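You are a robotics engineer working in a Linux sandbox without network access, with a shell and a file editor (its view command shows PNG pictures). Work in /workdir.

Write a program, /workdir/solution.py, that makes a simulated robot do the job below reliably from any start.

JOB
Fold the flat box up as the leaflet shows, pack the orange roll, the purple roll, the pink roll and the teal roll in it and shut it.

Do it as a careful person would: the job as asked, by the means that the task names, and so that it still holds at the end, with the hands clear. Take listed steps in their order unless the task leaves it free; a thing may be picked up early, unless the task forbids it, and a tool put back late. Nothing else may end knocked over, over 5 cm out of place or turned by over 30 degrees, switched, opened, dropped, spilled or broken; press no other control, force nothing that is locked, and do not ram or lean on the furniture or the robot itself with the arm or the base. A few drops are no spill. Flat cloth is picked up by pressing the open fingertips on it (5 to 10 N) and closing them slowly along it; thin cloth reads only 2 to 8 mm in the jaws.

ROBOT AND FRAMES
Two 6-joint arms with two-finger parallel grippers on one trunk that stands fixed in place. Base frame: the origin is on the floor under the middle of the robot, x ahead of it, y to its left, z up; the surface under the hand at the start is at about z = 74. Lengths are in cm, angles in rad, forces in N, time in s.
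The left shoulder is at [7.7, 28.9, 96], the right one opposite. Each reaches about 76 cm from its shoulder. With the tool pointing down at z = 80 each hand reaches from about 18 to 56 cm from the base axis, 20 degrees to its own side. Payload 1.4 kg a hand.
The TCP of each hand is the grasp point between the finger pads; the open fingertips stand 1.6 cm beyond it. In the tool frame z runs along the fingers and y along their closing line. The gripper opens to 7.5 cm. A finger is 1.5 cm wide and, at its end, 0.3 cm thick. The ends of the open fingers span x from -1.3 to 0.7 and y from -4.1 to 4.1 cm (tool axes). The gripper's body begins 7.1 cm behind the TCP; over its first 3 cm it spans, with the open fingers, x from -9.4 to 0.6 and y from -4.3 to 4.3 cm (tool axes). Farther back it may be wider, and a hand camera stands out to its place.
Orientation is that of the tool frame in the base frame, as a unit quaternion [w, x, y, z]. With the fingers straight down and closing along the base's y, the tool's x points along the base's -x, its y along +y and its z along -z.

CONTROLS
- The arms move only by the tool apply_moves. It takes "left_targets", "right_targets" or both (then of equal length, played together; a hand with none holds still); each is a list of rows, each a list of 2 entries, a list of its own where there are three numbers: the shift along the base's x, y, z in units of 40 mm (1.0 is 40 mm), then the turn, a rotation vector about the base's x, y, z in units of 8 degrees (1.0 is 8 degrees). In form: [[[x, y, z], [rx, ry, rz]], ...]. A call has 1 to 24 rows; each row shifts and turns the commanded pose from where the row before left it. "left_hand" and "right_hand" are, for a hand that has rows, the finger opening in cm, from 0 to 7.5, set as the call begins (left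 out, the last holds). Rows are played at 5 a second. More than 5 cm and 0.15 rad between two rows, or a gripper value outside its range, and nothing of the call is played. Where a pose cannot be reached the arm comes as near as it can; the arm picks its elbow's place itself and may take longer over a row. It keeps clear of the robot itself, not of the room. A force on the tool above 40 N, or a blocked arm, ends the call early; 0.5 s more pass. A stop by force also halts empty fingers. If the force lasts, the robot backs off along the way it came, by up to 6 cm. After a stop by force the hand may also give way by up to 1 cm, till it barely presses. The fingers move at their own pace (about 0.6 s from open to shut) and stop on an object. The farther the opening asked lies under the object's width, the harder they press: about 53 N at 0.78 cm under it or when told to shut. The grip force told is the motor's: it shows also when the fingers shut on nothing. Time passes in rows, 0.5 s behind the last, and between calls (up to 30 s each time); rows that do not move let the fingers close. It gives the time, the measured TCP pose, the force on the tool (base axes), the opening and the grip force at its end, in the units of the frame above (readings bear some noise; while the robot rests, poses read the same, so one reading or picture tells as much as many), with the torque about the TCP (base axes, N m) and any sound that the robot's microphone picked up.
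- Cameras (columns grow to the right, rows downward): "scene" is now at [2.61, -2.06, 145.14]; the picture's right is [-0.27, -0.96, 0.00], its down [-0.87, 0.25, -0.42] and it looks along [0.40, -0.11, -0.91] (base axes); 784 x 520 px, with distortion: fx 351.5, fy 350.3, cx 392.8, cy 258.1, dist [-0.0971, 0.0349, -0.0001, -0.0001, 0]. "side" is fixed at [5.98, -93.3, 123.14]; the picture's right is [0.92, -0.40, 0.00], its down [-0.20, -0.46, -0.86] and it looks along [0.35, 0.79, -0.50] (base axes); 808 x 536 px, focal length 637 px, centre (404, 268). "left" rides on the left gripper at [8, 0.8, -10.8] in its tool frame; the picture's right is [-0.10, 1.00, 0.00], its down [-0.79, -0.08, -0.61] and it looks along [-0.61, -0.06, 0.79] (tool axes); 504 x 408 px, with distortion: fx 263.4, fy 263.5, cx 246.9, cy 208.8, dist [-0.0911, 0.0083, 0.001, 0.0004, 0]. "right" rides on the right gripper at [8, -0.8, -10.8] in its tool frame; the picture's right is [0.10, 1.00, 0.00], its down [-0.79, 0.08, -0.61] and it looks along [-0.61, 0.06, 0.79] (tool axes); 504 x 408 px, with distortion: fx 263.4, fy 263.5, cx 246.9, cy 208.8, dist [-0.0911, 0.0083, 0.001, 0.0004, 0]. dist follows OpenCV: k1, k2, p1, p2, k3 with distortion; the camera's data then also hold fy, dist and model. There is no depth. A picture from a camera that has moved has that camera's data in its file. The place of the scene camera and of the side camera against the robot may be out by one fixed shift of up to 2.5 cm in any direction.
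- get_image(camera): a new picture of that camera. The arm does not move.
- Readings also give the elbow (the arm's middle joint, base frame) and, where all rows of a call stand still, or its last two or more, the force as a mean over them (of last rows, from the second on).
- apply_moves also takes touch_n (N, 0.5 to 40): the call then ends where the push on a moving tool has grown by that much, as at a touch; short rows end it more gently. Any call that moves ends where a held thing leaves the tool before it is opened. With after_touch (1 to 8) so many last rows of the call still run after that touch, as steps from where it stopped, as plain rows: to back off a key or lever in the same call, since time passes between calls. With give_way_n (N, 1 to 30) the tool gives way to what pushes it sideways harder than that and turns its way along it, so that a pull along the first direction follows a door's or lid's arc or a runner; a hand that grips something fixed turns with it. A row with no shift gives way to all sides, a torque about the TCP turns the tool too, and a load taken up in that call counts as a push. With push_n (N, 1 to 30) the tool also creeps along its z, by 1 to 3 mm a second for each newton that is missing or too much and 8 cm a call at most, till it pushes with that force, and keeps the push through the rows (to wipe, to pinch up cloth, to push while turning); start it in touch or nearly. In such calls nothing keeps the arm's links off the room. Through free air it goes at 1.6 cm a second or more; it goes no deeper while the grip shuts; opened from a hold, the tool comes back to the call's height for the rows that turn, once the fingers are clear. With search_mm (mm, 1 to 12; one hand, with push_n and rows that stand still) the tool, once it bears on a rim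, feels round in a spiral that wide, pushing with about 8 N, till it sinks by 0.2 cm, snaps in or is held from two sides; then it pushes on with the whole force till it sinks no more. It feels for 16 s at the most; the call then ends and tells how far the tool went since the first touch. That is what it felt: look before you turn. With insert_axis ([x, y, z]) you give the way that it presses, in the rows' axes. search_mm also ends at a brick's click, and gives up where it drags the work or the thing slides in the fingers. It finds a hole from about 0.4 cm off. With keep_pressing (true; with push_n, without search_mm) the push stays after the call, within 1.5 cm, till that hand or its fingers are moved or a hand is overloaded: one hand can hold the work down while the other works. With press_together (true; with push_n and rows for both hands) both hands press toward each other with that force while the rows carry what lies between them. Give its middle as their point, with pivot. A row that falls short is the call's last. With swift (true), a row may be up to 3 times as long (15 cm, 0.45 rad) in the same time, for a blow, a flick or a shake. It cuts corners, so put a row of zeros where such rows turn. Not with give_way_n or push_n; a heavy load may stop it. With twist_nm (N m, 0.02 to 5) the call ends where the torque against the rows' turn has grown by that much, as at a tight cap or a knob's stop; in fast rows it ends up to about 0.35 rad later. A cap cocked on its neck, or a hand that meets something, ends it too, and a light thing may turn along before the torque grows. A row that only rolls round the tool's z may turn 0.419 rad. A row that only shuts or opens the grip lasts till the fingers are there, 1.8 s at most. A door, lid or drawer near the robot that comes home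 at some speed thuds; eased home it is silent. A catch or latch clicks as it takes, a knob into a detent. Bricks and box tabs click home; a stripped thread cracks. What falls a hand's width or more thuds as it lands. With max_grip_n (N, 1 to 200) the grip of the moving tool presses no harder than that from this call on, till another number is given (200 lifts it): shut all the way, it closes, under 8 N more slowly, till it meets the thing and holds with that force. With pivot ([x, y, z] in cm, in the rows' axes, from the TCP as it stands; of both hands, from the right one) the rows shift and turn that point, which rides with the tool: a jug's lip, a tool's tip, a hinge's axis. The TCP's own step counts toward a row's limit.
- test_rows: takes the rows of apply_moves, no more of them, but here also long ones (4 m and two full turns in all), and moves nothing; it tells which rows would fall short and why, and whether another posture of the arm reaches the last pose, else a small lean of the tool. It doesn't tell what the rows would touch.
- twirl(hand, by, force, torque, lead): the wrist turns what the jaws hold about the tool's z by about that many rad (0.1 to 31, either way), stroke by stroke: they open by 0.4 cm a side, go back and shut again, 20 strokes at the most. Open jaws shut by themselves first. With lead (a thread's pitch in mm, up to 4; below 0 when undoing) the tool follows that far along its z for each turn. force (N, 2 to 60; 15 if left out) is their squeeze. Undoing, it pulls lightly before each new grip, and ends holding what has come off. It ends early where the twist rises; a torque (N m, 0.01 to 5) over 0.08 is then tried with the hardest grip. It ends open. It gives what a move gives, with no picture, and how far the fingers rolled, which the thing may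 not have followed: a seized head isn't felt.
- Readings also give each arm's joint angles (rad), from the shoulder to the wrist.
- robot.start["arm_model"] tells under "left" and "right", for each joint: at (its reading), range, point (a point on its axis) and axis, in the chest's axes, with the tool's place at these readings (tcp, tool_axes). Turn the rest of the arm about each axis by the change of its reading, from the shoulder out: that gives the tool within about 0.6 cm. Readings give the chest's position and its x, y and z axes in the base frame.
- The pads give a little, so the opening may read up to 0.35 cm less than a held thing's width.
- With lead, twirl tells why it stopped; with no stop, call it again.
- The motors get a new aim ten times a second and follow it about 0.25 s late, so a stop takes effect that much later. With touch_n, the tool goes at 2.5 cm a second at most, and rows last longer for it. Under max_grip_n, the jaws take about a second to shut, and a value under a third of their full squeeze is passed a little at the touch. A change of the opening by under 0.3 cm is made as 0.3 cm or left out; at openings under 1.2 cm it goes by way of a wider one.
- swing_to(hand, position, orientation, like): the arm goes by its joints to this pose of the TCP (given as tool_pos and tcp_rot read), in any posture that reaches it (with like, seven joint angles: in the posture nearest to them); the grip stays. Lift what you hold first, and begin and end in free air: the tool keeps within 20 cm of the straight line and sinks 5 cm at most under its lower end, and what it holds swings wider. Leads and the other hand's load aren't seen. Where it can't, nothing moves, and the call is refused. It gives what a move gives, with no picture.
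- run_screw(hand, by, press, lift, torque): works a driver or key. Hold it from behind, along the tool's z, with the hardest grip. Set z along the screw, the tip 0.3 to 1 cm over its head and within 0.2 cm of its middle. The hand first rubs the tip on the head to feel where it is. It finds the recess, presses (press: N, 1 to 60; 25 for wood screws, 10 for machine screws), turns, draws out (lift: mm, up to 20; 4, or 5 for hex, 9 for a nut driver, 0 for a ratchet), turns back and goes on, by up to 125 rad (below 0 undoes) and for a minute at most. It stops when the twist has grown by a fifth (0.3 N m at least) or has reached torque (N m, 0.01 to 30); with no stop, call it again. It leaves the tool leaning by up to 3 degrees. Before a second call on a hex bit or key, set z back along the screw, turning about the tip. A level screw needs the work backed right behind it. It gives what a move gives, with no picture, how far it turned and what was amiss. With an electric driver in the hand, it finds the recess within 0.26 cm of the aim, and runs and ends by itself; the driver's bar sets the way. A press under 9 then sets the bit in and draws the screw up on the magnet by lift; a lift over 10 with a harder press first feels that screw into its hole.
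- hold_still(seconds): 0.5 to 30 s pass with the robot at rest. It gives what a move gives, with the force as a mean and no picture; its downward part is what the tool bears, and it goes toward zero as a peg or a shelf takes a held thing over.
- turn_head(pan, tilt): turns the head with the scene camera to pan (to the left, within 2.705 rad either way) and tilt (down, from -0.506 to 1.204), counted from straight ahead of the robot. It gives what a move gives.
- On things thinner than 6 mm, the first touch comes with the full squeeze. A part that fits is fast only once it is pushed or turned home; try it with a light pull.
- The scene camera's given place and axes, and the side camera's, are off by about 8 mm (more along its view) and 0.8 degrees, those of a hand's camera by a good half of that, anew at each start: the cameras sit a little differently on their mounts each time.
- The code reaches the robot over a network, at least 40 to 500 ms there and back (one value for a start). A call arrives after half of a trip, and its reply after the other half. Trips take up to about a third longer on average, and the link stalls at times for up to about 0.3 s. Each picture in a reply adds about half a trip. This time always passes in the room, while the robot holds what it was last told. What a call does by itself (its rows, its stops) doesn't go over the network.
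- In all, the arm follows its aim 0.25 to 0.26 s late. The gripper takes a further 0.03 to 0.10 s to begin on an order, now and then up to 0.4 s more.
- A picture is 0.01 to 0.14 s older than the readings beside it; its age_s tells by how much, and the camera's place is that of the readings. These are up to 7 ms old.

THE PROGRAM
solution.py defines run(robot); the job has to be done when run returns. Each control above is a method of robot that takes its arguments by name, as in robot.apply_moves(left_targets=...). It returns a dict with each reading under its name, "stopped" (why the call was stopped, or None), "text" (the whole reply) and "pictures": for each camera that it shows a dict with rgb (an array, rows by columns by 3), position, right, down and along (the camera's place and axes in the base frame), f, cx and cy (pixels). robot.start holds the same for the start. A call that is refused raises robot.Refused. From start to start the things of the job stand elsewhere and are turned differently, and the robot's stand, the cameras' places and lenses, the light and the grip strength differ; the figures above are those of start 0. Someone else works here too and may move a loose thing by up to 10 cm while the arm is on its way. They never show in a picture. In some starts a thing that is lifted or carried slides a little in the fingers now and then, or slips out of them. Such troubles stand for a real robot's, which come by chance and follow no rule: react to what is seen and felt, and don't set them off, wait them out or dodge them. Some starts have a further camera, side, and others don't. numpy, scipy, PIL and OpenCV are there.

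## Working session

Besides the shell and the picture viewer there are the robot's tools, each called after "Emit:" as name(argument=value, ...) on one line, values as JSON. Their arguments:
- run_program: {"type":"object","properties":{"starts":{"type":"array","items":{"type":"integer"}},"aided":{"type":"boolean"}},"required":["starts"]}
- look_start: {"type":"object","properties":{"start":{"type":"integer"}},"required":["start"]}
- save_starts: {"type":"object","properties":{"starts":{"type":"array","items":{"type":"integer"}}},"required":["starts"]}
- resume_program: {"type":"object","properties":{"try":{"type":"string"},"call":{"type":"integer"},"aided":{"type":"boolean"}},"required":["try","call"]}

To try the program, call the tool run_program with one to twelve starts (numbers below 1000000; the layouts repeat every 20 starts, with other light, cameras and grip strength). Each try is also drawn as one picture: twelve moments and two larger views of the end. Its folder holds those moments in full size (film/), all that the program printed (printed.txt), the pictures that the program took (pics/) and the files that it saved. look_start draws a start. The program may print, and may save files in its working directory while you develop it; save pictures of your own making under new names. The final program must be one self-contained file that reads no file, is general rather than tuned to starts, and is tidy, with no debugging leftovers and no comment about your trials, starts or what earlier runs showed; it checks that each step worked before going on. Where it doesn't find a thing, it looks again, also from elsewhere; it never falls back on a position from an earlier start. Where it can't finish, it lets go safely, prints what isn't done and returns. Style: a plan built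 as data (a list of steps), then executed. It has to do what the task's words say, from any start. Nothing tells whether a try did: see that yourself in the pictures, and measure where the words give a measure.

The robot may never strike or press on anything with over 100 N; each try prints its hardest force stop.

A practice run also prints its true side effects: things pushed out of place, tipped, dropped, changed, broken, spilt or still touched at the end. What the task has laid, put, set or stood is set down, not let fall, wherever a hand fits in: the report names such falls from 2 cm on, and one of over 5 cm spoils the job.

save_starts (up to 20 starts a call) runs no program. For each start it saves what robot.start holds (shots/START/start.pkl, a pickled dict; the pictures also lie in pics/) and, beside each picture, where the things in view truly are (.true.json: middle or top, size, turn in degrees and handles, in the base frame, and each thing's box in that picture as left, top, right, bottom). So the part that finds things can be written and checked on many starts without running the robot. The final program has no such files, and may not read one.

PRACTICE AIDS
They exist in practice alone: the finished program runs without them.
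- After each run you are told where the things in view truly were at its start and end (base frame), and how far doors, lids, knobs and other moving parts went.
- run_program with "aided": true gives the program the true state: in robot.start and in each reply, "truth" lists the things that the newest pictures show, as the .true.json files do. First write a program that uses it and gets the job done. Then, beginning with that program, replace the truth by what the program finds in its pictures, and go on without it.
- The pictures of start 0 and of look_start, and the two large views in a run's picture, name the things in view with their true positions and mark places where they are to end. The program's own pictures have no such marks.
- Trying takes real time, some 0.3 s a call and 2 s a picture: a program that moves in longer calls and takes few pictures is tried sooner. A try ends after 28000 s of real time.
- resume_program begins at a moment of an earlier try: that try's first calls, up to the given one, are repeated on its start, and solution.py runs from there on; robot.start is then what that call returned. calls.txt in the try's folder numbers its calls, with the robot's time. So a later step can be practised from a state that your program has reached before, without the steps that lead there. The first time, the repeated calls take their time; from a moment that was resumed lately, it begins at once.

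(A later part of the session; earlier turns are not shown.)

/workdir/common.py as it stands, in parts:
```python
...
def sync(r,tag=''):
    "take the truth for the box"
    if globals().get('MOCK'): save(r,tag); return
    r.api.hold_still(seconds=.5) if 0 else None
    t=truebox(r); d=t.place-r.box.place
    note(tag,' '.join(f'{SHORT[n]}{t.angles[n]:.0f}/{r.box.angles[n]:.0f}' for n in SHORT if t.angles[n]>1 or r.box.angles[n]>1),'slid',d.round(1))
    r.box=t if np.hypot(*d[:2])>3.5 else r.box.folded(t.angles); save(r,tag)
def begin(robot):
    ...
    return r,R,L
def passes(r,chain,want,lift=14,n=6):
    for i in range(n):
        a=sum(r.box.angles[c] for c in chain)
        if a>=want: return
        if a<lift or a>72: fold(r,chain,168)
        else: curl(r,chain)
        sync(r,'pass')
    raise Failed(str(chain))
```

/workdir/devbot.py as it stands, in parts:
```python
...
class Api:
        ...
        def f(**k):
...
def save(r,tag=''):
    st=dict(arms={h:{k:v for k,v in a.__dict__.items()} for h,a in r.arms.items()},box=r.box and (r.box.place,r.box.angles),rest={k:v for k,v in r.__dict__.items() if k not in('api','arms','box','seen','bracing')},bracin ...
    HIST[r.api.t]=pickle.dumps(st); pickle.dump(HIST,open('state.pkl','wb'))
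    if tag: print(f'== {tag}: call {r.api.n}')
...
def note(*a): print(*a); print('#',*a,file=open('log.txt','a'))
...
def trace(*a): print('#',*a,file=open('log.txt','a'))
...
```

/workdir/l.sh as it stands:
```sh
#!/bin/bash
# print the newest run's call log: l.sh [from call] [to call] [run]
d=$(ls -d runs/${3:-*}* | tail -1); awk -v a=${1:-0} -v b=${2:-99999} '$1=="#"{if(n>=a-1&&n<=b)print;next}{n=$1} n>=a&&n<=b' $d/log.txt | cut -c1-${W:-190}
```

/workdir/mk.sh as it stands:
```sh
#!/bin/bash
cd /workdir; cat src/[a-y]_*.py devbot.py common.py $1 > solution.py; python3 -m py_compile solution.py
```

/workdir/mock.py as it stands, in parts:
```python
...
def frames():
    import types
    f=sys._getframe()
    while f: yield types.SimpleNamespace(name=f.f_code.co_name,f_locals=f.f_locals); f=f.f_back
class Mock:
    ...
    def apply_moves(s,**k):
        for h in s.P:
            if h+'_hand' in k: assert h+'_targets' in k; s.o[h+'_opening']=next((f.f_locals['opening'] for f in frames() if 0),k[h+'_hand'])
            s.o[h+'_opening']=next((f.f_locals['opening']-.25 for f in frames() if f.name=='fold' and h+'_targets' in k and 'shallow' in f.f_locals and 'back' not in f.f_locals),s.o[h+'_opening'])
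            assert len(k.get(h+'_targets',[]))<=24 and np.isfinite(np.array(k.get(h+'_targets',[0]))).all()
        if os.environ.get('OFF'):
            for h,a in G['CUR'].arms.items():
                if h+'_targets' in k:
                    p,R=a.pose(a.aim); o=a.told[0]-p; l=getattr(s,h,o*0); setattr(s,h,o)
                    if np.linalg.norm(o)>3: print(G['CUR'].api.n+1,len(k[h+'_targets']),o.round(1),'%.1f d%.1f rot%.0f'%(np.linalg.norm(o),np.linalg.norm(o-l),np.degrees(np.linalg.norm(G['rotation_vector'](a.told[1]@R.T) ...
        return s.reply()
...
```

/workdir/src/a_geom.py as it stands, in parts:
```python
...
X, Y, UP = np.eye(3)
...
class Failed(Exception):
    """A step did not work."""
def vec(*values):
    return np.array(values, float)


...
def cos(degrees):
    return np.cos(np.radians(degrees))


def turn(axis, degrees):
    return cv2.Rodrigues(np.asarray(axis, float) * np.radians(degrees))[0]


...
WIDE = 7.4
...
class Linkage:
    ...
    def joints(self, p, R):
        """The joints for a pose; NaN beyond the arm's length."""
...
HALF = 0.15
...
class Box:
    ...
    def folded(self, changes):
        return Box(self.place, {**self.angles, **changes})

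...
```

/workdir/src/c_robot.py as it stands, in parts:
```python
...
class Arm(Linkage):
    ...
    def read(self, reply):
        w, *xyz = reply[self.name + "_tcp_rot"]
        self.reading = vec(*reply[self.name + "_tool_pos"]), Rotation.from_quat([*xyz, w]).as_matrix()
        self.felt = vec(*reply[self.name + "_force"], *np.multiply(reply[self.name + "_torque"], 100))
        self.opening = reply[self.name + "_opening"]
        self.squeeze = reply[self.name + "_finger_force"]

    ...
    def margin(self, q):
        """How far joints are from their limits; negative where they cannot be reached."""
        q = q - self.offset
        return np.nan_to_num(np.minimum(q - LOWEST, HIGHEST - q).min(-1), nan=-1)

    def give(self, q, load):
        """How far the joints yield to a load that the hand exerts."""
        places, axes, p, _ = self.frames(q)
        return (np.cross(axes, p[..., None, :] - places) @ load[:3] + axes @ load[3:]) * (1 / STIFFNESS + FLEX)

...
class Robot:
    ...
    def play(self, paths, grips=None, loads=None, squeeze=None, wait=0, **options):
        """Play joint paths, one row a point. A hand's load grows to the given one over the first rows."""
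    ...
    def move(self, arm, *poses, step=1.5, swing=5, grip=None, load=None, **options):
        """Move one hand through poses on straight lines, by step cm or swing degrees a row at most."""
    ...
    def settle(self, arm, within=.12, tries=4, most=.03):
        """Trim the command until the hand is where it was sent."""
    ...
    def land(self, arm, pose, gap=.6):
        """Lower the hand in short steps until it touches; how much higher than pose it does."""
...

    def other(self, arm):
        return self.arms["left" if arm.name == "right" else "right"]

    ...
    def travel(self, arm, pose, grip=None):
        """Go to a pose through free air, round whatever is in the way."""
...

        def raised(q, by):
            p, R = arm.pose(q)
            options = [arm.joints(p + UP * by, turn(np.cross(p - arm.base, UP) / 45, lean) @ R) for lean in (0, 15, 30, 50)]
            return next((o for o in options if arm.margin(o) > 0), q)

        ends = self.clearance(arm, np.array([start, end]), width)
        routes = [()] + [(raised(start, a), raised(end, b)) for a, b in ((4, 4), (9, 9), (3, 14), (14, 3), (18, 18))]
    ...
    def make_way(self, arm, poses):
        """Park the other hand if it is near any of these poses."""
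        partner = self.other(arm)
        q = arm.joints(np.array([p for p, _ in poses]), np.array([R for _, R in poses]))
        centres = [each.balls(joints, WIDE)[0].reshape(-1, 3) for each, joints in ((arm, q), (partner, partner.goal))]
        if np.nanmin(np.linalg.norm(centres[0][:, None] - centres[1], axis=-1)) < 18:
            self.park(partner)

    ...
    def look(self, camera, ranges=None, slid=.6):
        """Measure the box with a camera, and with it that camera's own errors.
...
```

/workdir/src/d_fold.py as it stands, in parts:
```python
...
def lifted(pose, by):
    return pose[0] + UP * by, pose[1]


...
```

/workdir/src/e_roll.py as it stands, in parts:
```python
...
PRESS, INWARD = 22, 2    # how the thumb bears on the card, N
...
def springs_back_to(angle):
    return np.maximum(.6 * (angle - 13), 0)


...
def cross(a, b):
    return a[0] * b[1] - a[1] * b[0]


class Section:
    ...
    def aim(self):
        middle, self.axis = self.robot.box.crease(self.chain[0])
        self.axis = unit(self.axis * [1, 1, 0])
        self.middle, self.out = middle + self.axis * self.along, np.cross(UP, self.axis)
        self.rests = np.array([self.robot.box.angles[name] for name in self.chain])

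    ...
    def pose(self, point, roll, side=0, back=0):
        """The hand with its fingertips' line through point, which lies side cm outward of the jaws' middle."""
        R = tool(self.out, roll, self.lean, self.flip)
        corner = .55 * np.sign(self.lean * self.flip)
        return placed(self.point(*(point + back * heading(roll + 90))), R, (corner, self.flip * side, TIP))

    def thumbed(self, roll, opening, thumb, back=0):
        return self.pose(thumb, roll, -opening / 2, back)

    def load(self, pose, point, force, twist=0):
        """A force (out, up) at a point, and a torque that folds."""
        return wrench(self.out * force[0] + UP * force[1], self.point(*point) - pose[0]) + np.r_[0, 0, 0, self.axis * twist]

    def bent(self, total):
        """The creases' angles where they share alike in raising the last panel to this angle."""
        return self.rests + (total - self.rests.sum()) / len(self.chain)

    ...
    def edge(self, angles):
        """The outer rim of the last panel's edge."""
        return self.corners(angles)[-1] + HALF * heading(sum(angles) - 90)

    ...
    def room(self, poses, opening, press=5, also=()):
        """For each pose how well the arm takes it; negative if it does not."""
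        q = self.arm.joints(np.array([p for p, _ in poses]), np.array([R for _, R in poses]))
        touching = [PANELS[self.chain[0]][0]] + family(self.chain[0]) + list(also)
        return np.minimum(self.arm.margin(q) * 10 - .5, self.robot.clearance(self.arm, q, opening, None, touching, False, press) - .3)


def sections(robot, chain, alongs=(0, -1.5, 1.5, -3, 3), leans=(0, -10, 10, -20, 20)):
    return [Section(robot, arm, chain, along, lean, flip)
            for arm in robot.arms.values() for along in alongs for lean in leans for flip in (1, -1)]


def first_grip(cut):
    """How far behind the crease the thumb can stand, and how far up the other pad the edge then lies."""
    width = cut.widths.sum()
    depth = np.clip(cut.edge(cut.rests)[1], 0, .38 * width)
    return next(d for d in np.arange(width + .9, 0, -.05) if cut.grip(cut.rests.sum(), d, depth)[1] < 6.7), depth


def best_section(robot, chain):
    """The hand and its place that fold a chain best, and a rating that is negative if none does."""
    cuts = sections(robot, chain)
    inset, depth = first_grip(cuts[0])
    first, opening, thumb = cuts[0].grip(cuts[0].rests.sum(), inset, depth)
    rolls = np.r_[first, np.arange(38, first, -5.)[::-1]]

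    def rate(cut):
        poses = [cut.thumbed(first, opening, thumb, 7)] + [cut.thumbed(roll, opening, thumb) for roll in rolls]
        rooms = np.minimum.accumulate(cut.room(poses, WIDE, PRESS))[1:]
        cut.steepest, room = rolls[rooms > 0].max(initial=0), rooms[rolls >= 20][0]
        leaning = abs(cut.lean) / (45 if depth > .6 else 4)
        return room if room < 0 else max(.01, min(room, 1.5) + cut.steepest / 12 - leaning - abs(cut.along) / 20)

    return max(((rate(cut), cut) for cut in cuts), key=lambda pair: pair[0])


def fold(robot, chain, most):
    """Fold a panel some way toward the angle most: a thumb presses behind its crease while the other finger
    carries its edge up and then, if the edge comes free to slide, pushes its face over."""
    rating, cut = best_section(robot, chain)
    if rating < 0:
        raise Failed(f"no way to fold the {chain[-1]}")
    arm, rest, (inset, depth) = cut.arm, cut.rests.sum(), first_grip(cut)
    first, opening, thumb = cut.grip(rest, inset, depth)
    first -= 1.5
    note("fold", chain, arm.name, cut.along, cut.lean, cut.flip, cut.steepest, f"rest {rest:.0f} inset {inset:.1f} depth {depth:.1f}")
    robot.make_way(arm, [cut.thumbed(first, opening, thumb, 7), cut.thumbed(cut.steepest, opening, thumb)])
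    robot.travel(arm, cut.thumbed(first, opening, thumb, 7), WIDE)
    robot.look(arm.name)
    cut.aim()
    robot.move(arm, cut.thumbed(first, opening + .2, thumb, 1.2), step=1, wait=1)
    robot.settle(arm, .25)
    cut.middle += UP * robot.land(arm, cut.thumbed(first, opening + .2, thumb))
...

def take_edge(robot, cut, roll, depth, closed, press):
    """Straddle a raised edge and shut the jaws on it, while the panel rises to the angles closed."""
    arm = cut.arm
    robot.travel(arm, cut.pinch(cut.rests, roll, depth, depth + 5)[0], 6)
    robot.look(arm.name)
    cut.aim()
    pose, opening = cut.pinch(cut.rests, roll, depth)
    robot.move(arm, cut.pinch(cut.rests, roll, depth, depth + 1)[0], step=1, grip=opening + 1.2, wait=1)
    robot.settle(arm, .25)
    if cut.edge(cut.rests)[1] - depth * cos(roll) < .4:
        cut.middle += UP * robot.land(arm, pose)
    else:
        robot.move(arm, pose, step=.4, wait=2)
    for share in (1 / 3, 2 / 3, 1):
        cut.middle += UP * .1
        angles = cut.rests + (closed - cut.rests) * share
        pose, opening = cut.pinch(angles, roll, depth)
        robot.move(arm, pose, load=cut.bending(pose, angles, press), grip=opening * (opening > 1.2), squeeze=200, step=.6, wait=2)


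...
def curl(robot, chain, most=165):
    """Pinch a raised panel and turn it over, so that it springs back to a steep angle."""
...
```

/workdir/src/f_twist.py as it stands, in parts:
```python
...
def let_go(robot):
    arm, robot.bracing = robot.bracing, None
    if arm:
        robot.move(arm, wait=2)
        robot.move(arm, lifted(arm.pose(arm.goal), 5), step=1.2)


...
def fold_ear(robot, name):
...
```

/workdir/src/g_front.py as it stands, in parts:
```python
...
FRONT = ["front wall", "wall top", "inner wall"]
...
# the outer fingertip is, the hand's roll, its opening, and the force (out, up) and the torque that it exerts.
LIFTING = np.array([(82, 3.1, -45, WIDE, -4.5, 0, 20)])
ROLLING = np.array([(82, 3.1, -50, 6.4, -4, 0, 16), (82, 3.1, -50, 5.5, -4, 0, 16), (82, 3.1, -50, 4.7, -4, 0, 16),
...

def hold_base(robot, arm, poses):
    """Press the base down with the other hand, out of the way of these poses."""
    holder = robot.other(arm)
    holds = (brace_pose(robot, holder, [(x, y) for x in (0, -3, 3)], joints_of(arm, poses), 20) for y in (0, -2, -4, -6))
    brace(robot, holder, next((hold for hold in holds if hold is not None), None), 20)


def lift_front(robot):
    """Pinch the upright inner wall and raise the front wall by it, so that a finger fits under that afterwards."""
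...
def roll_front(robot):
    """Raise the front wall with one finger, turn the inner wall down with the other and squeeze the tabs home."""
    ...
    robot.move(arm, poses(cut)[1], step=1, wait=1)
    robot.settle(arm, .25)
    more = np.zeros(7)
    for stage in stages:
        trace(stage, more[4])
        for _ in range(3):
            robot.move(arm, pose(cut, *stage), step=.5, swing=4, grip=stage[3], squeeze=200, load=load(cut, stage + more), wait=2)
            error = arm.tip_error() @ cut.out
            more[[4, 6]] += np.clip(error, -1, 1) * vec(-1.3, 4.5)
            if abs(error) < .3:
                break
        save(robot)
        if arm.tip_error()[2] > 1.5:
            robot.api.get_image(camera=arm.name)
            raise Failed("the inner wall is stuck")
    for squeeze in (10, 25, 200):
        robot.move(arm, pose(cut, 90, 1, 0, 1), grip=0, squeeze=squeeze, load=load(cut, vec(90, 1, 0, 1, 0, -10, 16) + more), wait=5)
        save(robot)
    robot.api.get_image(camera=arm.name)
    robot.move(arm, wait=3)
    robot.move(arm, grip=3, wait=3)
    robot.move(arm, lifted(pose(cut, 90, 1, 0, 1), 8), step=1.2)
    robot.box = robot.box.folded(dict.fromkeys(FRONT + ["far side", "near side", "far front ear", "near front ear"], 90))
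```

```bash
cd /workdir
python3 - <<'EOF'
s=open('/workdir/src/e_roll.py').read()
a=s.index('def first_grip'); b=s.index('def take_edge')
s=s[:a]+'''def first_grip(cut):
    """How far behind the crease the thumb can stand, and how far up the other pad the edge then lies."""
    width, rest = cut.widths.sum(), cut.rests.sum()
    depth = np.clip(cut.edge(cut.rests)[1], 0, (.38 if rest < 50 else .6) * width)
    return next(d for d in np.arange(width + 1.5 - .6 * (rest < 50), 0, -.05) if cut.grip(rest, d, depth)[1] < 6.6), depth


def best_section(robot, chain):
    """The hand and its place that fold a chain best, and a rating that is negative if none does."""
    cuts = sections(robot, chain)
    inset, depth = first_grip(cuts[0])
    first, opening, thumb = cuts[0].grip(cuts[0].rests.sum(), inset, depth)
    rolls = np.r_[first, np.arange(38, first, -5.)[::-1]]

    def rate(cut):
        poses = [cut.thumbed(first, opening, thumb, 7)] + [cut.thumbed(roll, opening, thumb) for roll in rolls]
        rooms = np.minimum.accumulate(cut.room(poses, WIDE, PRESS))[1:]
        cut.steepest, room = rolls[rooms > 0].max(initial=0), rooms[rolls >= 20][0]
        leaning = abs(cut.lean) / (45 if depth > .6 else 4)
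        return room if room < 0 else max(.01, min(room, 1.5) + cut.steepest / 12 - leaning - abs(cut.along) / 20)

    return max(((rate(cut), cut) for cut in cuts), key=lambda pair: pair[0])


def plant_thumb(robot, chain):
    """Press one finger on the card behind a crease, with the other just outside the panel's edge."""
    rating, cut = best_section(robot, chain)
    if rating < 0:
        raise Failed(f"no way to fold the {chain[-1]}")
    arm, (inset, depth) = cut.arm, first_grip(cut)
    roll, opening, thumb = cut.grip(cut.rests.sum(), inset, depth)
    roll -= 1.5
    note("thumb", chain, arm.name, cut.along, cut.lean, cut.flip, cut.steepest, f"rest {cut.rests.sum():.0f} inset {inset:.1f} depth {depth:.1f}")
    robot.make_way(arm, [cut.thumbed(roll, opening, thumb, 7), cut.thumbed(cut.steepest, opening, thumb)])
    robot.travel(arm, cut.thumbed(roll, opening, thumb, 7), WIDE)
    robot.look(arm.name)
    cut.aim()
    robot.move(arm, cut.thumbed(roll, opening + .2, thumb, 1.2), step=1, wait=1)
    robot.settle(arm, .25)
    cut.middle += UP * robot.land(arm, cut.thumbed(roll, opening + .2, thumb))
    down = cut.thumbed(roll, opening, thumb)
    robot.move(arm, down, load=cut.load(down, thumb, (0, -2)), grip=opening - .2, squeeze=20, wait=3)
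    for share in (.5, 1):
        robot.move(arm, load=cut.load(down, thumb, (0, -PRESS * share)), wait=3)
    return cut, inset, depth


def lift_thumb(robot, cut, inset, roll, reached):
    thumb = vec(-inset, 2 * HALF)
    back = cut.thumbed(np.clip(roll, 12, 25), WIDE, thumb)
    robot.move(cut.arm, back, swing=7, load=cut.load(back, thumb, (0, -.6 * PRESS)), grip=WIDE, wait=2)
    robot.move(cut.arm, load=cut.load(back, thumb, (0, -1)), wait=3)
    robot.move(cut.arm, lifted(back, 5), step=1.2)
    robot.box = robot.box.folded(dict(zip(cut.chain, np.maximum(cut.rests, springs_back_to(cut.bent(reached))))))


def fold(robot, chain):
    """Start a flat panel's fold: with the thumb planted, the other finger carries its edge up by friction."""
    cut, inset, depth = plant_thumb(robot, chain)
    arm, reached, waits = cut.arm, cut.rests.sum(), 0
    roll, opening, thumb = cut.grip(reached, inset, depth)
    robot.move(arm, load=cut.load(arm.pose(arm.goal), thumb, (-INWARD, -PRESS)), grip=0, squeeze=10, wait=3)
    trace(f"total {reached:.0f} roll {roll:.0f} opening {opening:.2f} wider {arm.opening + .25 - opening:.2f} inset {inset:.2f}")
    inset += np.clip(arm.opening + .25 - opening, -.8, .3)
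    while waits < 3 and inset > .2:
        total = next((t for t in reached + vec(10, 7, 4) if t < 70 and cut.grip(t, inset, depth, cut.steepest)), None)
        if total is None:
            break
        roll, opening, thumb = cut.grip(total, inset, depth, cut.steepest)
        goal = cut.thumbed(roll, opening, thumb)
        try:
            robot.move(arm, goal, swing=4.5, load=cut.load(goal, thumb, (-INWARD, -PRESS), 25))
        except Stopped:
            break
        wider = arm.opening + .25 - opening
        trace(f"total {total:.0f} roll {roll:.0f} opening {opening:.2f} wider {wider:.2f} inset {inset:.2f}")
        if wider < -.7:
            break
        if wider < 0:
            inset += wider / cos(roll)
            cut.middle += cut.out * wider / cos(roll)
        reached, waits = (reached, waits + 1) if wider > .4 else (total, 0)
    lift_thumb(robot, cut, inset, roll, reached)


def flatten(robot, chain, most):
    """Push a steep panel over to the angle most: with the thumb planted, the other fingertip pushes its face."""
    cut, inset, depth = plant_thumb(robot, chain)
    arm, reached, roll = cut.arm, cut.rests.sum(), 0
    for total in np.linspace(reached, most, 8)[1:]:
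        grip = cut.grip(total, inset, depth, cut.steepest)
        if not grip:
            break
        roll, opening, thumb = grip
        goal = cut.thumbed(roll, opening, thumb)
        try:
            robot.move(arm, goal, swing=4.5, grip=opening - .25, squeeze=20, load=cut.load(goal, thumb, (-INWARD, -PRESS), 10), wait=1)
        except Stopped:
            break
        trace(f"total {total:.0f} roll {roll:.0f} opening {opening:.2f} wider {arm.opening + .25 - opening:.2f} inset {inset:.2f}")
        reached = total
    lift_thumb(robot, cut, inset, roll, reached)


'''+s[b:]
open('/workdir/src/e_roll.py','w').write(s)
s=open('/workdir/common.py').read()
a=s.index('def passes')
s=s[:a]+'''def passes(r,chain,want,lift=14,n=7,most=163):
    for i in range(n):
        a=sum(r.box.angles[c] for c in chain)
        if a>=want: return
        if a<lift: fold(r,chain)
        elif a<55: curl(r,chain)
        else: flatten(r,chain,most); most+=5
        sync(r,'pass')
    raise Failed(str(chain))
'''
open('/workdir/common.py','w').write(s)
s=open('/workdir/mock.py').read()
s=s.replace("and 'shallow' in f.f_locals and 'back' not in f.f_locals)","and 'waits' in f.f_locals and not any(g.name=='lift_thumb' for g in frames()))")
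open('/workdir/mock.py','w').write(s)
EOF
cat > e30.py <<'EOF'
RESUME="062"
def run(robot):
    r,R,L=begin(robot)
    try:
        passes(r,['far side'],85,n=3)
        passes(r,['near side'],85,n=3)
    except Failed as e: print('FAILED',e)
EOF
./mk.sh e30.py && python3 mock.py 18 133 | tail;  grep '^# total' /tmp/mock/log.txt | tail -7
```

```text
thumb ['far side'] right 0 0 -1 38.0 rest 77 inset 4.9 depth 2.4
== pass: call 154
thumb ['near side'] right -3 0 1 38.0 rest 71 inset 4.6 depth 2.4
== pass: call 175
# total 84 roll 16 opening 6.02 wider 0.00 inset 4.62
# total 97 roll 23 opening 5.38 wider 0.00 inset 4.62
# total 110 roll 27 opening 4.62 wider 0.00 inset 4.62
# total 123 roll 28 opening 3.87 wider 0.00 inset 4.62
# total 137 roll 27 opening 3.32 wider 0.00 inset 4.62
# total 150 roll 23 opening 2.81 wider 0.00 inset 4.62
# total 163 roll 15 opening 2.42 wider 0.00 inset 4.62
```

Emit:
resume_program(try="062_start18", call=133, aided=true)

```text
start 18: the program ran to its end; ended at 397 s after 125 calls; force stops 0; side effects: none; picture: runs/067_start18/film.png
truly, at the start (base frame, cm): flat box middle [39.5, -10.4, 74.1], turned 173.0 degrees; orange roll middle [35.6, 22.7, 75.5], turned -141.0 degrees; flat box inside top [39.4, -10.5, 74.3], turned 173.0 degrees; purple roll middle [35.4, 14.1, 75.5], turned -106.0 degrees; pink roll middle [44.2, 22.6, 75.5], turned -71.0 degrees; teal roll middle [44.0, 14.0, 75.5], turned -36.0 degrees; flat box right side middle [29.4, -9.2, 74.1], turned to 0.0 degrees (shut 90.0, open 0.0); flat box right front ear middle [30.7, 1.5, 74.1], turned to 0.0 degrees (shut 90.0, open 0.0); label roll tray middle [39.8, 18.4, 74.6], turned -91.0 degrees; flat box right back ear middle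 [28.2, -19.7, 74.1], turned to 0.0 degrees (shut 90.0, open 0.0); flat box front wall middle [40.7, 0.2, 74.1], turned to -0.0 degrees (shut 90.0, open 0.0); flat box wall top middle [40.9, 2.5, 74.1], turned to 0.0 degrees (shut 90.0, open 0.0); flat box back wall middle [38.2, -20.9, 74.1], turned to -0.0 degrees (shut 90.0, open 0.0); flat box inner wall middle [41.2, 4.7, 74.1], turned to 0.0 degrees (shut 90.0, open 0.0); flat box right lid wing middle [27.9, -30.2, 74.1], turned to 0.0 degrees (shut 90.0, open 0.0); flat box left side middle [49.5, -11.5, 74.1], turned to 0.0 degrees (shut 90.0, open 0.0)
truly, at the end (base frame, cm): flat box middle [39.1, -16.0, 74.2], turned 172.0 degrees; orange roll middle [35.6, 22.7, 75.5], turned -141.0 degrees; flat box inside top [39.1, -16.2, 74.3], turned 172.0 degrees; purple roll middle [35.4, 14.1, 75.5], turned -106.0 degrees; pink roll middle [44.2, 22.6, 75.5], turned -71.0 degrees; teal roll middle [44.0, 14.0, 75.5], turned -36.0 degrees; flat box right side middle [30.9, -14.8, 76.1], turned to 83.3 degrees (shut 90.0, open 0.0); flat box right back ear middle [29.2, -25.2, 76.1], turned to -3.7 degrees (shut 90.0, open 0.0); flat box back wall middle [37.6, -26.5, 74.1], turned to -0.0 degrees (shut 90.0, open 0.0); flat box right front ear middle [32.3, -4.1, 76.1], turned to -3.7 degrees (shut 90.0, open 0.0); flat box left side middle [47.4, -17.2, 76.1], turned to 84.9 degrees (shut 90.0, open 0.0); flat box front wall middle [40.7, -5.5, 74.2], turned to 0.0 degrees (shut 90.0, open 0.0); flat box wall top middle [41.0, -3.2, 74.2], turned to -0.0 degrees (shut 90.0, open 0.0); flat box left back ear middle [46.2, -27.7, 76.0], turned to -8.8 degrees (shut 90.0, open 0.0); flat box inner wall middle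 [41.4, -1.0, 74.2], turned to -0.0 degrees (shut 90.0, open 0.0); flat box right lid wing middle [27.0, -35.4, 74.2], turned to 0.2 degrees (shut 90.0, open 0.0)
truly, parts that move: flat box right side turns from 90 (shut) to 0 (open) degrees: 0 at the start, 0 to 142.1 on the way, 83.3 at the end; flat box right front ear turns from 90 (shut) to 0 (open) degrees: 0 at the start, -17.5 to 1.1 on the way, -3.7 at the end; flat box right back ear turns from 90 (shut) to 0 (open) degrees: 0 at the start, -17.5 to 1.1 on the way, -3.7 at the end; flat box front wall turns from 90 (shut) to 0 (open) degrees: -0 at the start, -0 to 0.2 on the way, 0 at the end; flat box wall top turns from 90 (shut) to 0 (open) degrees: 0 at the start, 0 to 0 on the way, -0 at the end; flat box back wall turns from 90 (shut) to 0 (open) degrees: -0 at the start, -0.3 to 1.3 on the way, -0 at the end; flat box inner wall turns from 90 (shut) to 0 (open) degrees: 0 at the start, 0 to 0 on the way, -0 at the end; flat box right lid wing turns from 90 (shut) to 0 (open) degrees: 0 at the start, 0 to 0.2 on the way, 0.2 at the end
thumb ['far side'] right 0 0 -1 38.0 rest 77 inset 4.9 depth 2.4
KEY 135 taken 
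pass fs82/90 ns71/69 slid [-0.9 -0.9 -1.6]
== pass: call 157
thumb ['far side'] right 0 0 -1 38.0 rest 82 inset 5.2 depth 2.4
pass fs85/93 ns71/70 slid [-0.9 -0.9 -2. ]
== pass: call 182
thumb ['near side'] right -1.5 0 1 38.0 rest 71 inset 4.6 depth 2.4
pass fs85/84 ns79/90 nfe1/-1 nbe1/-1 slid [-0.  -1.  -2.2]
== pass: call 207
thumb ['near side'] right -1.5 0 1 38.0 rest 79 inset 5.0 depth 2.4
pass fs85/83 ns82/93 nfe-1/2 nbe-1/1 slid [-0.  -0.8 -2.5]
== pass: call 233
thumb ['near side'] right -3 0 1 38.0 rest 82 inset 5.2 depth 2.4
pass fs85/83 ns83/96 slid [ 0.  -0.7 -1.8]
== pass: call 258
FAILED ['near side']
```

```bash
cd /workdir && ./l.sh | grep -E 'flatten|lift_thumb|^#' | head -70
```

```text
# thumb ['far side'] right 0 0 -1 38.0 rest 77 inset 4.9 depth 2.4
148 flatten:1046 R3 e0.3,0.4,0.6 r1,-1,1 F5,2,22 T3,55,5 o5.8g0 d9/0.24/0.10 | fs93
# total 88 roll 18 opening 6.09 wider -0.08 inset 4.92
149 flatten:1046 R3 e0.1,0.2,0.6 r1,-1,0 F3,0,23 T3,41,7 o5.0g0 d10/0.30/0.13 | fs107
# total 100 roll 24 opening 5.45 wider -0.16 inset 4.92
150 flatten:1046 R2 e0.1,0.2,0.5 r1,-1,0 F3,0,23 T12,37,6 o4.3g0 d10/0.33/0.14 | fs120
# total 113 roll 26 opening 4.67 wider -0.10 inset 4.92
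151 flatten:1046 R2 e0.4,0.3,0.7 r1,-1,0 F4,1,24 T8,33,9 o4.0g0 d11/0.33/0.15 | fs128
# total 125 roll 26 opening 4.05 wider 0.16 inset 4.92
152 flatten:1046 R2 e0.0,-0.3,0.1 r-1,0,-1 F-2,-2,25 T9,-33,14 o3.3g2 d11/0.36/0.19 | fs142 ffe-15 fbe-15
# total 138 roll 25 opening 3.53 wider -0.00 inset 4.92
153 flatten:1046 R2 e0.6,-0.2,0.6 r-2,-3,-1 F-3,-1,25 T8,-60,4 o2.9g4 d11/0.38/0.23 | fs144 ffe-22 fbe-22
# total 150 roll 20 opening 3.07 wider 0.10 inset 4.92
154 flatten:1046 R3 e1.5,-0.1,0.8 r-2,-4,-1 F-1,0,24 T7,-69,0 o2.5g3 d10/0.35/0.21 | ffe-24 fbe-24
# total 163 roll 13 opening 2.71 wider 0.06 inset 4.92
155 lift_thumb:1000 R4 e1.3,0.0,0.3 r0,-2,0 F-1,-1,13 T3,27,-8 o7.4g0 | fs82 ffe-6 fbe-6
156 lift_thumb:1001 R4 e1.1,0.1,0.1 r0,-2,0 F-1,0,2 T2,0,-6 o7.4g0 | 
157 lift_thumb:1002 R5 e0.4,0.0,0.0 r0,0,0 F-1,0,-2 T0,-5,1 o7.4g0 |  B37.8,-15.6,-7.0
# pass fs82/90 ns71/69 slid [-0.9 -0.9 -1.6]
# thumb ['far side'] right 0 0 -1 38.0 rest 82 inset 5.2 depth 2.4
173 flatten:1046 R3 e0.2,0.3,0.5 r1,-1,0 F5,0,22 T3,55,5 o5.7g0 d9/0.26/0.11 | fs98
# total 93 roll 20 opening 6.05 wider -0.08 inset 5.17
174 flatten:1046 R3 e0.0,0.2,0.4 r1,0,0 F3,0,22 T2,41,10 o5.0g0 d10/0.30/0.13 | fs111
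# total 106 roll 24 opening 5.34 wider -0.09 inset 5.17
175 flatten:1046 R2 e0.2,0.4,0.5 r1,0,0 F4,2,22 T13,31,9 o4.3g0 d10/0.31/0.14 | fs126
# total 118 roll 25 opening 4.59 wider -0.06 inset 5.17
176 flatten:1046 R2 e0.0,0.1,0.4 r0,0,0 F2,-1,22 T8,4,6 o3.8g1 d10/0.35/0.17 | fs137 ffe-7 fbe-7
# total 131 roll 24 opening 4.07 wider -0.02 inset 5.17
177 flatten:1046 R2 e0.3,-0.1,0.4 r-1,-1,-1 F-1,0,24 T6,-53,11 o3.4g4 d10/0.36/0.20 | fs144 ffe-20 fbe-20
# total 143 roll 22 opening 3.57 wider 0.12 inset 5.17
178 flatten:1046 R3 e0.8,-0.1,0.5 r-2,-3,-1 F-2,-1,22 T9,-68,-1 o3.0g4 d10/0.36/0.22 | fs146 ffe-27 fbe-26
# total 156 roll 17 opening 3.15 wider 0.06 inset 5.17
179 flatten:1046 R3 e1.5,0.0,0.6 r-2,-4,-1 F-3,0,24 T5,-62,-2 o2.7g2 d9/0.32/0.20 | 
# total 168 roll 9 opening 2.86 wider 0.11 inset 5.17
180 lift_thumb:1000 R4 e1.2,0.0,0.1 r0,-3,-1 F-2,-1,14 T9,42,-3 o7.4g0 | fs85 ffe-9 fbe-9
181 lift_thumb:1001 R4 e1.2,0.0,0.0 r0,-3,-1 F-1,-1,2 T4,1,-8 o7.4g0 | 
182 lift_thumb:1002 R5 e0.5,-0.3,0.2 r-1,-1,0 F-1,0,-2 T-3,-4,0 o7.4g0 | 
# pass fs85/93 ns71/70 slid [-0.9 -0.9 -2. ]
# thumb ['near side'] right -1.5 0 1 38.0 rest 71 inset 4.6 depth 2.4
198 flatten:1046 R3 e0.0,0.9,0.3 r1,0,-1 F-4,0,25 T-4,-78,-4 o5.7g0 | ns85
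# total 83 roll 16 opening 6.06 wider -0.09 inset 4.62
199 flatten:1046 R3 e-0.2,0.8,0.5 r1,1,-1 F-5,0,26 T3,-69,-3 o5.4g0 d6/0.13/0.23 | ns95
# total 96 roll 22 opening 5.43 wider 0.18 inset 4.62
200 flatten:1046 R3 e-0.1,0.9,0.5 r1,0,0 F-4,1,26 T2,-47,0 o4.2g0 d7/0.17/0.27 | ns114
# total 109 roll 27 opening 4.67 wider -0.18 inset 4.62
201 flatten:1046 R2 e-0.2,0.8,0.5 r1,1,0 F-5,1,25 T1,-47,13 o3.6g0 d8/0.19/0.29 | ns127
# total 123 roll 28 opening 3.89 wider -0.08 inset 4.62
202 flatten:1046 R2 e0.2,1.0,0.4 r2,0,0 F3,2,22 T2,17,5 o3.1g2 d7/0.21/0.29 | ns137 nfe-5 nbe-5
# total 136 roll 27 opening 3.33 wider 0.04 inset 4.62
203 flatten:1046 R2 e-0.5,1.0,0.5 r3,1,-1 F1,2,23 T1,39,3 o2.7g4 d6/0.19/0.27 | ns140 nfe-12 nbe-12
# total 150 roll 23 opening 2.82 wider 0.11 inset 4.62
204 flatten:1046 R3 e-1.1,0.9,0.4 r3,3,-1 F1,2,21 T-1,31,5 o2.2g4 | nfe-14 nbe-14
# total 163 roll 15 opening 2.42 wider 0.03 inset 4.62
205 lift_thumb:1000 R4 e-1.1,0.9,0.3 r2,3,-1 F0,2,14 T6,-53,12 o7.4g0 | ns79 nfe1 nbe1
206 lift_thumb:1001 R4 e-1.1,0.7,0.1 r2,2,-1 F2,2,2 T2,-6,2 o7.4g0 | 
207 lift_thumb:1002 R5 e0.0,0.9,0.0 r2,0,0 F0,1,-3 T5,-6,2 o7.4g0 | 
# pass fs85/84 ns79/90 nfe1/-1 nbe1/-1 slid [-0.  -1.  -2.2]
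# thumb ['near side'] right -1.5 0 1 38.0 rest 79 inset 5.0 depth 2.4
224 flatten:1046 R3 e0.4,0.9,0.3 r1,-1,0 F-4,1,25 T-2,-77,-6 o5.7g0 | ns95
# total 90 roll 18 opening 6.07 wider -0.10 inset 5.02
225 flatten:1046 R3 e0.3,0.8,0.3 r1,0,-1 F-4,0,26 T-6,-65,-7 o5.0g0 d6/0.13/0.23 | ns110
# total 103 roll 24 opening 5.38 wider -0.17 inset 5.02
226 flatten:1046 R2 e0.2,0.8,0.4 r1,0,0 F-5,0,26 T8,-61,-1 o4.2g0 d7/0.15/0.26 | ns124
# total 116 roll 26 opening 4.54 wider -0.05 inset 5.02
227 flatten:1046 R2 e0.4,0.8,0.4 r1,-1,0 F-2,1,25 T1,-41,3 o3.8g1 d7/0.17/0.28 | ns135 nfe-1 nbe-1
# total 129 roll 25 opening 3.99 wider 0.02 inset 5.02
228 flatten:1046 R2 e0.2,1.0,0.4 r2,0,0 F2,2,22 T-2,27,3 o3.3g4 | ns139 nfe-9 nbe-9
# total 142 roll 23 opening 3.47 wider 0.06 inset 5.02
229 flatten:1046 R3 e-0.3,1.1,0.4 r3,1,0 F3,3,22 T1,33,-1 o2.8g5 | ns142 nfe-15 nbe-15
# total 155 roll 18 opening 3.02 wider 0.07 inset 5.02
```

```bash
cd /workdir
python3 - <<'EOF'
s=open('/workdir/src/g_front.py').read()
a=s.index('LIFTING = '); b=s.index('def hold_base')
s=s[:a]+'''LIFTING = np.array([(84, 3.1, -45, WIDE, -4.5, 0, 20)])
ROLLING = np.array([(85, 3.1, -50, 6.4, -3, 0, 12), (85, 3.1, -50, 5.5, -3, 0, 12), (85, 3.1, -50, 4.7, -3, 0, 12),
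                    (86, 3.1, -50, 4.0, -3, 0, 12), (87, 3.1, -46, 3.4, -3, -1, 12), (88, 3.1, -34, 3.1, -2.5, -2, 12),
                    (88, 3.1, -22, 3.1, -2, -3, 12), (88, 3.1, -10, 3.1, -1.5, -4, 12), (88, 3.0, 0, 3.1, -1, -5, 12),
                    (88, 2.4, 0, 3.1, -1, -6, 12), (88, 1.9, 0, 2.6, -1, -7, 12), (89, 1.5, 0, 2.0, -1, -8, 12),
                    (90, 1.2, 0, 1.4, 0, -8, 12)])


'''+s[b:]
s=s.replace('''            more[[4, 6]] += np.clip(error, -1, 1) * vec(-1.3, 4.5)
            if abs(error) < .3:
                break
''','''            if abs(error) < .3 or stage[0] < 80:
                break
            more[[4, 6]] += np.clip(error, -1, 1) * vec(-1.5, 5)
''')
s=s.replace("vec(90, 1, 0, 1, 0, -10, 16)","vec(90, 1, 0, 1, 0, -10, 12)")
open('/workdir/src/g_front.py','w').write(s)
EOF
cat > e30.py <<'EOF'
RESUME="067"
def run(robot):
    r,R,L=begin(robot)
    try:
        for e in ('far back ear','far front ear','near front ear','near back ear'):
            if r.box.angles[e]<60: fold_ear(r,e); sync(r,'ear')
        if r.box.angles['inner wall']<30:
            let_go(r); save(r,'ears')
            passes(r,FRONT[1:],55)
        if r.box.angles['front wall']<12:
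            lift_front(r); sync(r,'lifted')
        roll_front(r); let_go(r); sync(r,'rolled')
    except Failed as e: print('FAILED',e)
EOF
./mk.sh e30.py && python3 mock.py 18 258 | tail -22
```

```text
twist far back ear right [ 10.5 -11.4   0. ] [-0.91  0.42  0.  ] 1 1.8333333333333333 [ -7.5 150. ]
brace left [-6.  15.5  0.3] [ 0.  -0.3 -1. ]
== ear: call 287
twist far front ear right [10.5 11.4  0. ] [-1.  0.  0.] -1 3.5 [ 15. 150.]
brace left [-6.  15.5  0.3] [ 0.4 -0.6 -0.7]
== ear: call 319
twist near front ear right [-10.2  10.7   0. ] [0.97 0.26 0.  ] -1 1.5 [  0. 150.]
brace left [ 6.  15.5  0.3] [ 0.  -0.7 -0.7]
== ear: call 355
twist near back ear right [-10.2 -10.7   0. ] [ 1. -0.  0.] 1 0.0 [  0. 150.]
== ear: call 375
== ears: call 377
thumb ['wall top', 'inner wall'] right -1.5 0 1 38.0 rest 0 inset 2.2 depth 0.0
== pass: call 401
curl ['wall top', 'inner wall'] right 0 -10 1 (np.float64(-15.0), np.float64(65.0)) 1.6
== pass: call 422
lift left 0 -20 1 50
brace right [ 0.  -0.   0.3] [ 0.2  0.6 -0.8]
== lifted: call 448
roll left -1.5 0 1
FAILED the left arm cannot reach there
```

```bash
cd /workdir && python3 - <<'EOF'
s=open('/workdir/src/c_robot.py').read()
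s=s.replace('''        def raised(q, by):
            p, R = arm.pose(q)
            options = [arm.joints(p + UP * by, turn(np.cross(p - arm.base, UP) / 45, lean) @ R) for lean in (0, 15, 30, 50)]
            return next((o for o in options if arm.margin(o) > 0), q)

''','''        raised = arm.raised
''')
s=s.replace('''    def give(self, q, load):''','''    def raised(self, q, by):
        """Joints that have the hand higher up, its fingers swung outward where the reach asks for it."""
        p, R = self.pose(q)
        options = [self.joints(p + UP * by, turn(np.cross(p - self.base, UP) / 45, lean) @ R) for lean in (0, 6, 15, 30, 50)]
        return next((o for o in options if self.margin(o) > .02), q)

    def give(self, q, load):''')
s=s.replace('''    def other(self, arm):''','''    def rise(self, arm, by=5):
        self.play({arm.name: [arm.raised(arm.goal, height) for height in np.linspace(0, by, int(by) + 1)[1:]]})

    def other(self, arm):''')
open('/workdir/src/c_robot.py','w').write(s)
s=open('/workdir/src/g_front.py').read()
s=s.replace("robot.move(arm, lifted(pose(cut, 90, 1, 0, 1), 8), step=1.2)","robot.rise(arm, 6)")
open('/workdir/src/g_front.py','w').write(s)
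s=open('/workdir/src/f_twist.py').read()
s=s.replace("robot.move(arm, lifted(arm.pose(arm.goal), 5), step=1.2)","robot.rise(arm)")
open('/workdir/src/f_twist.py','w').write(s)
s=open('/workdir/src/e_roll.py').read()
s=s.replace("robot.move(cut.arm, lifted(back, 5), step=1.2)","robot.rise(cut.arm)")
open('/workdir/src/e_roll.py','w').write(s)
EOF
./mk.sh e30.py && python3 mock.py 18 258 | tail -2
```

```text
roll left -1.5 0 1
== rolled: call 476
```

Emit:
resume_program(try="067_start18", call=258, aided=true)

```text
start 18: the program ran to its end; ended at 866 s after 281 calls; force stops 0; side effects: roll box is still touched; roll box inner is still touched; roll box left back ear is still touched; picture: runs/068_start18/film.png
truly, at the start (base frame, cm): flat box middle [39.5, -10.4, 74.1], turned 173.0 degrees; orange roll middle [35.6, 22.7, 75.5], turned -141.0 degrees; flat box inside top [39.4, -10.5, 74.3], turned 173.0 degrees; purple roll middle [35.4, 14.1, 75.5], turned -106.0 degrees; pink roll middle [44.2, 22.6, 75.5], turned -71.0 degrees; teal roll middle [44.0, 14.0, 75.5], turned -36.0 degrees; flat box right side middle [29.4, -9.2, 74.1], turned to 0.0 degrees (shut 90.0, open 0.0); flat box right front ear middle [30.7, 1.5, 74.1], turned to 0.0 degrees (shut 90.0, open 0.0); label roll tray middle [39.8, 18.4, 74.6], turned -91.0 degrees; flat box right back ear middle [28.2, -19.7, 74.1], turned to 0.0 degrees (shut 90.0, open 0.0); flat box front wall middle [40.7, 0.2, 74.1], turned to -0.0 degrees (shut 90.0, open 0.0); flat box wall top middle [40.9, 2.5, 74.1], turned to 0.0 degrees (shut 90.0, open 0.0); flat box back wall middle [38.2, -20.9, 74.1], turned to -0.0 degrees (shut 90.0, open 0.0); flat box inner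 wall middle [41.2, 4.7, 74.1], turned to 0.0 degrees (shut 90.0, open 0.0); flat box right lid wing middle [27.9, -30.2, 74.1], turned to 0.0 degrees (shut 90.0, open 0.0); flat box left side middle [49.5, -11.5, 74.1], turned to 0.0 degrees (shut 90.0, open 0.0)
truly, at the end (base frame, cm): flat box middle [44.8, -16.2, 81.3], turned 173.0 degrees; orange roll middle [35.6, 22.7, 75.5], turned -141.0 degrees; flat box inside top [44.7, -16.3, 81.5], turned 173.0 degrees; purple roll middle [35.4, 14.1, 75.5], turned -106.0 degrees; pink roll middle [44.2, 22.6, 75.5], turned -71.0 degrees; teal roll middle [44.0, 14.0, 75.5], turned -36.0 degrees; flat box inner wall middle [44.8, -8.2, 85.6], turned to 78.7 degrees (shut 90.0, open 0.0); flat box right front ear middle [39.4, -7.5, 82.4], turned to 96.8 degrees (shut 90.0, open 0.0); flat box wall top middle [45.1, -6.2, 85.4], turned to 36.7 degrees (shut 90.0, open 0.0); flat box front wall middle [45.4, -6.8, 83.3], turned to 68.2 degrees (shut 90.0, open 0.0); flat box right side middle [36.2, -15.2, 81.5], turned to 83.8 degrees (shut 90.0, open 0.0); flat box left side middle [52.2, -17.1, 84.9], turned to 91.0 degrees (shut 90.0, open 0.0); flat box right back ear middle [37.3, -24.1, 82.0], turned to 79.3 degrees (shut 90.0, open 0.0); flat box back wall middle [43.6, -26.7, 81.1], turned to -1.3 degrees (shut 90.0, open 0.0); flat box left back ear middle [49.1, -25.5, 84.2], turned to 79.1 degrees (shut 90.0, open 0.0); flat box left front ear middle [50.8, -8.5, 84.5], turned to 88.5 degrees (shut 90.0, open 0.0)
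truly, parts that move: flat box right side turns from 90 (shut) to 0 (open) degrees: 0 at the start, 0 to 142.1 on the way, 83.8 at the end; flat box right front ear turns from 90 (shut) to 0 (open) degrees: 0 at the start, -17.5 to 143.4 on the way, 96.8 at the end; flat box right back ear turns from 90 (shut) to 0 (open) degrees: 0 at the start, -17.5 to 149.1 on the way, 79.3 at the end; flat box front wall turns from 90 (shut) to 0 (open) degrees: -0 at the start, -3.5 to 90.7 on the way, 68.2 at the end; flat box wall top turns from 90 (shut) to 0 (open) degrees: 0 at the start, -0.1 to 58.5 on the way, 36.7 at the end; flat box back wall turns from 90 (shut) to 0 (open) degrees: -0 at the start, -1.3 to 1.7 on the way, -1.3 at the end; flat box inner wall turns from 90 (shut) to 0 (open) degrees: 0 at the start, -1.1 to 125.8 on the way, 78.7 at the end; flat box right lid wing turns from 90 (shut) to 0 (open) degrees: 0 at the start, 0 to 0.2 on the way, 0.2 at the end
twist far back ear right [ 10.5 -11.4   0. ] [-0.91  0.42  0.  ] 1 1.8333333333333333 [ -7.5 150. ]
brace left [-6.  15.5  0.3] [ 0.  -0.3 -1. ]
KEY 275 taken 
ear fs85/84 ns83/83 fbe80/82 slid [-0.5 -0.7 -2.9]
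== ear: call 290
twist far front ear right [10.5 11.4  0. ] [-1.  0.  0.] -1 3.5 [ 15. 150.]
brace left [-6.  15.5  0.3] [ 0.4 -0.6 -0.7]
ear fs85/83 ns83/81 ffe75/78 fbe80/80 slid [-0.2 -0.8 -0.4]
== ear: call 323
twist near front ear right [-10.2  10.7   0. ] [0.97 0.26 0.  ] -1 1.5 [  0. 150.]
brace left [ 6.  15.5  0.3] [ 0.  -0.7 -0.7]
ear fs85/85 ns83/81 ffe75/74 nfe78/82 fbe80/80 wt0/1 slid [-0.7 -0.7 -2.9]
== ear: call 362
twist near back ear right [-10.2 -10.7   0. ] [ 1. -0.  0.] 1 0.0 [  0. 150.]
ear fs85/85 ns84/81 ffe75/75 nfe78/78 fbe80/80 nbe80/82 slid [-0.5 -0.5 -2.3]
== ear: call 382
== ears: call 384
thumb ['wall top', 'inner wall'] right -1.5 0 1 38.0 rest 1 inset 2.2 depth 0.0
pass fs85/83 ns84/82 ffe74/75 nfe78/78 fbe80/80 nbe80/80 wt5/4 iw-1/5 slid [-0.4 -1.5 -1.8]
== pass: call 406
thumb ['wall top', 'inner wall'] right -1.5 0 1 38.0 rest 3 inset 2.2 depth 0.1
pass fs85/83 ns83/82 ffe74/75 nfe78/78 fbe80/80 nbe80/80 wt11/10 iw-1/7 slid [-0.4 -2.5 -1.9]
== pass: call 427
thumb ['wall top', 'inner wall'] right -1.5 0 1 38.0 rest 10 inset 2.2 depth 0.6
pass fs85/83 ns83/82 ffe74/73 nfe78/78 fbe79/80 nbe79/80 wt19/15 iw-1/8 slid [-0.5 -2.2 -1.7]
== pass: call 451
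curl ['wall top', 'inner wall'] right 0 -20 1 (np.float64(-20.0), np.float64(65.0)) 1.5
pass fs85/86 ns83/83 ffe75/73 nfe78/78 fbe79/79 nbe79/79 wt19/45 iw56/33 bw1/-1 slid [-0.7 -1.5 -2.3]
== pass: call 473
lift left 0 -20 1 50
brace right [0.  0.  0.3] [ 0.3  0.7 -0.7]
lifted fs79/86 ns81/84 ffe75/74 nfe78/77 fbe79/79 nbe79/79 fw16/22 wt18/19 iw63/56 bw0/1 slid [-0.5 -1.4 -2. ]
== lifted: call 502
roll left 0 -10 1
STOP 527 stopped in row 3 (left hand): the held thing left the tool; the commanded pose is now the measured one
rolled fs91/90 ns84/90 ffe88/90 nfe97/90 fbe79/79 nbe79/79 fw68/90 wt37/90 iw79/90 slid [ 5.3  1.  -2.8]
== rolled: call 539
```

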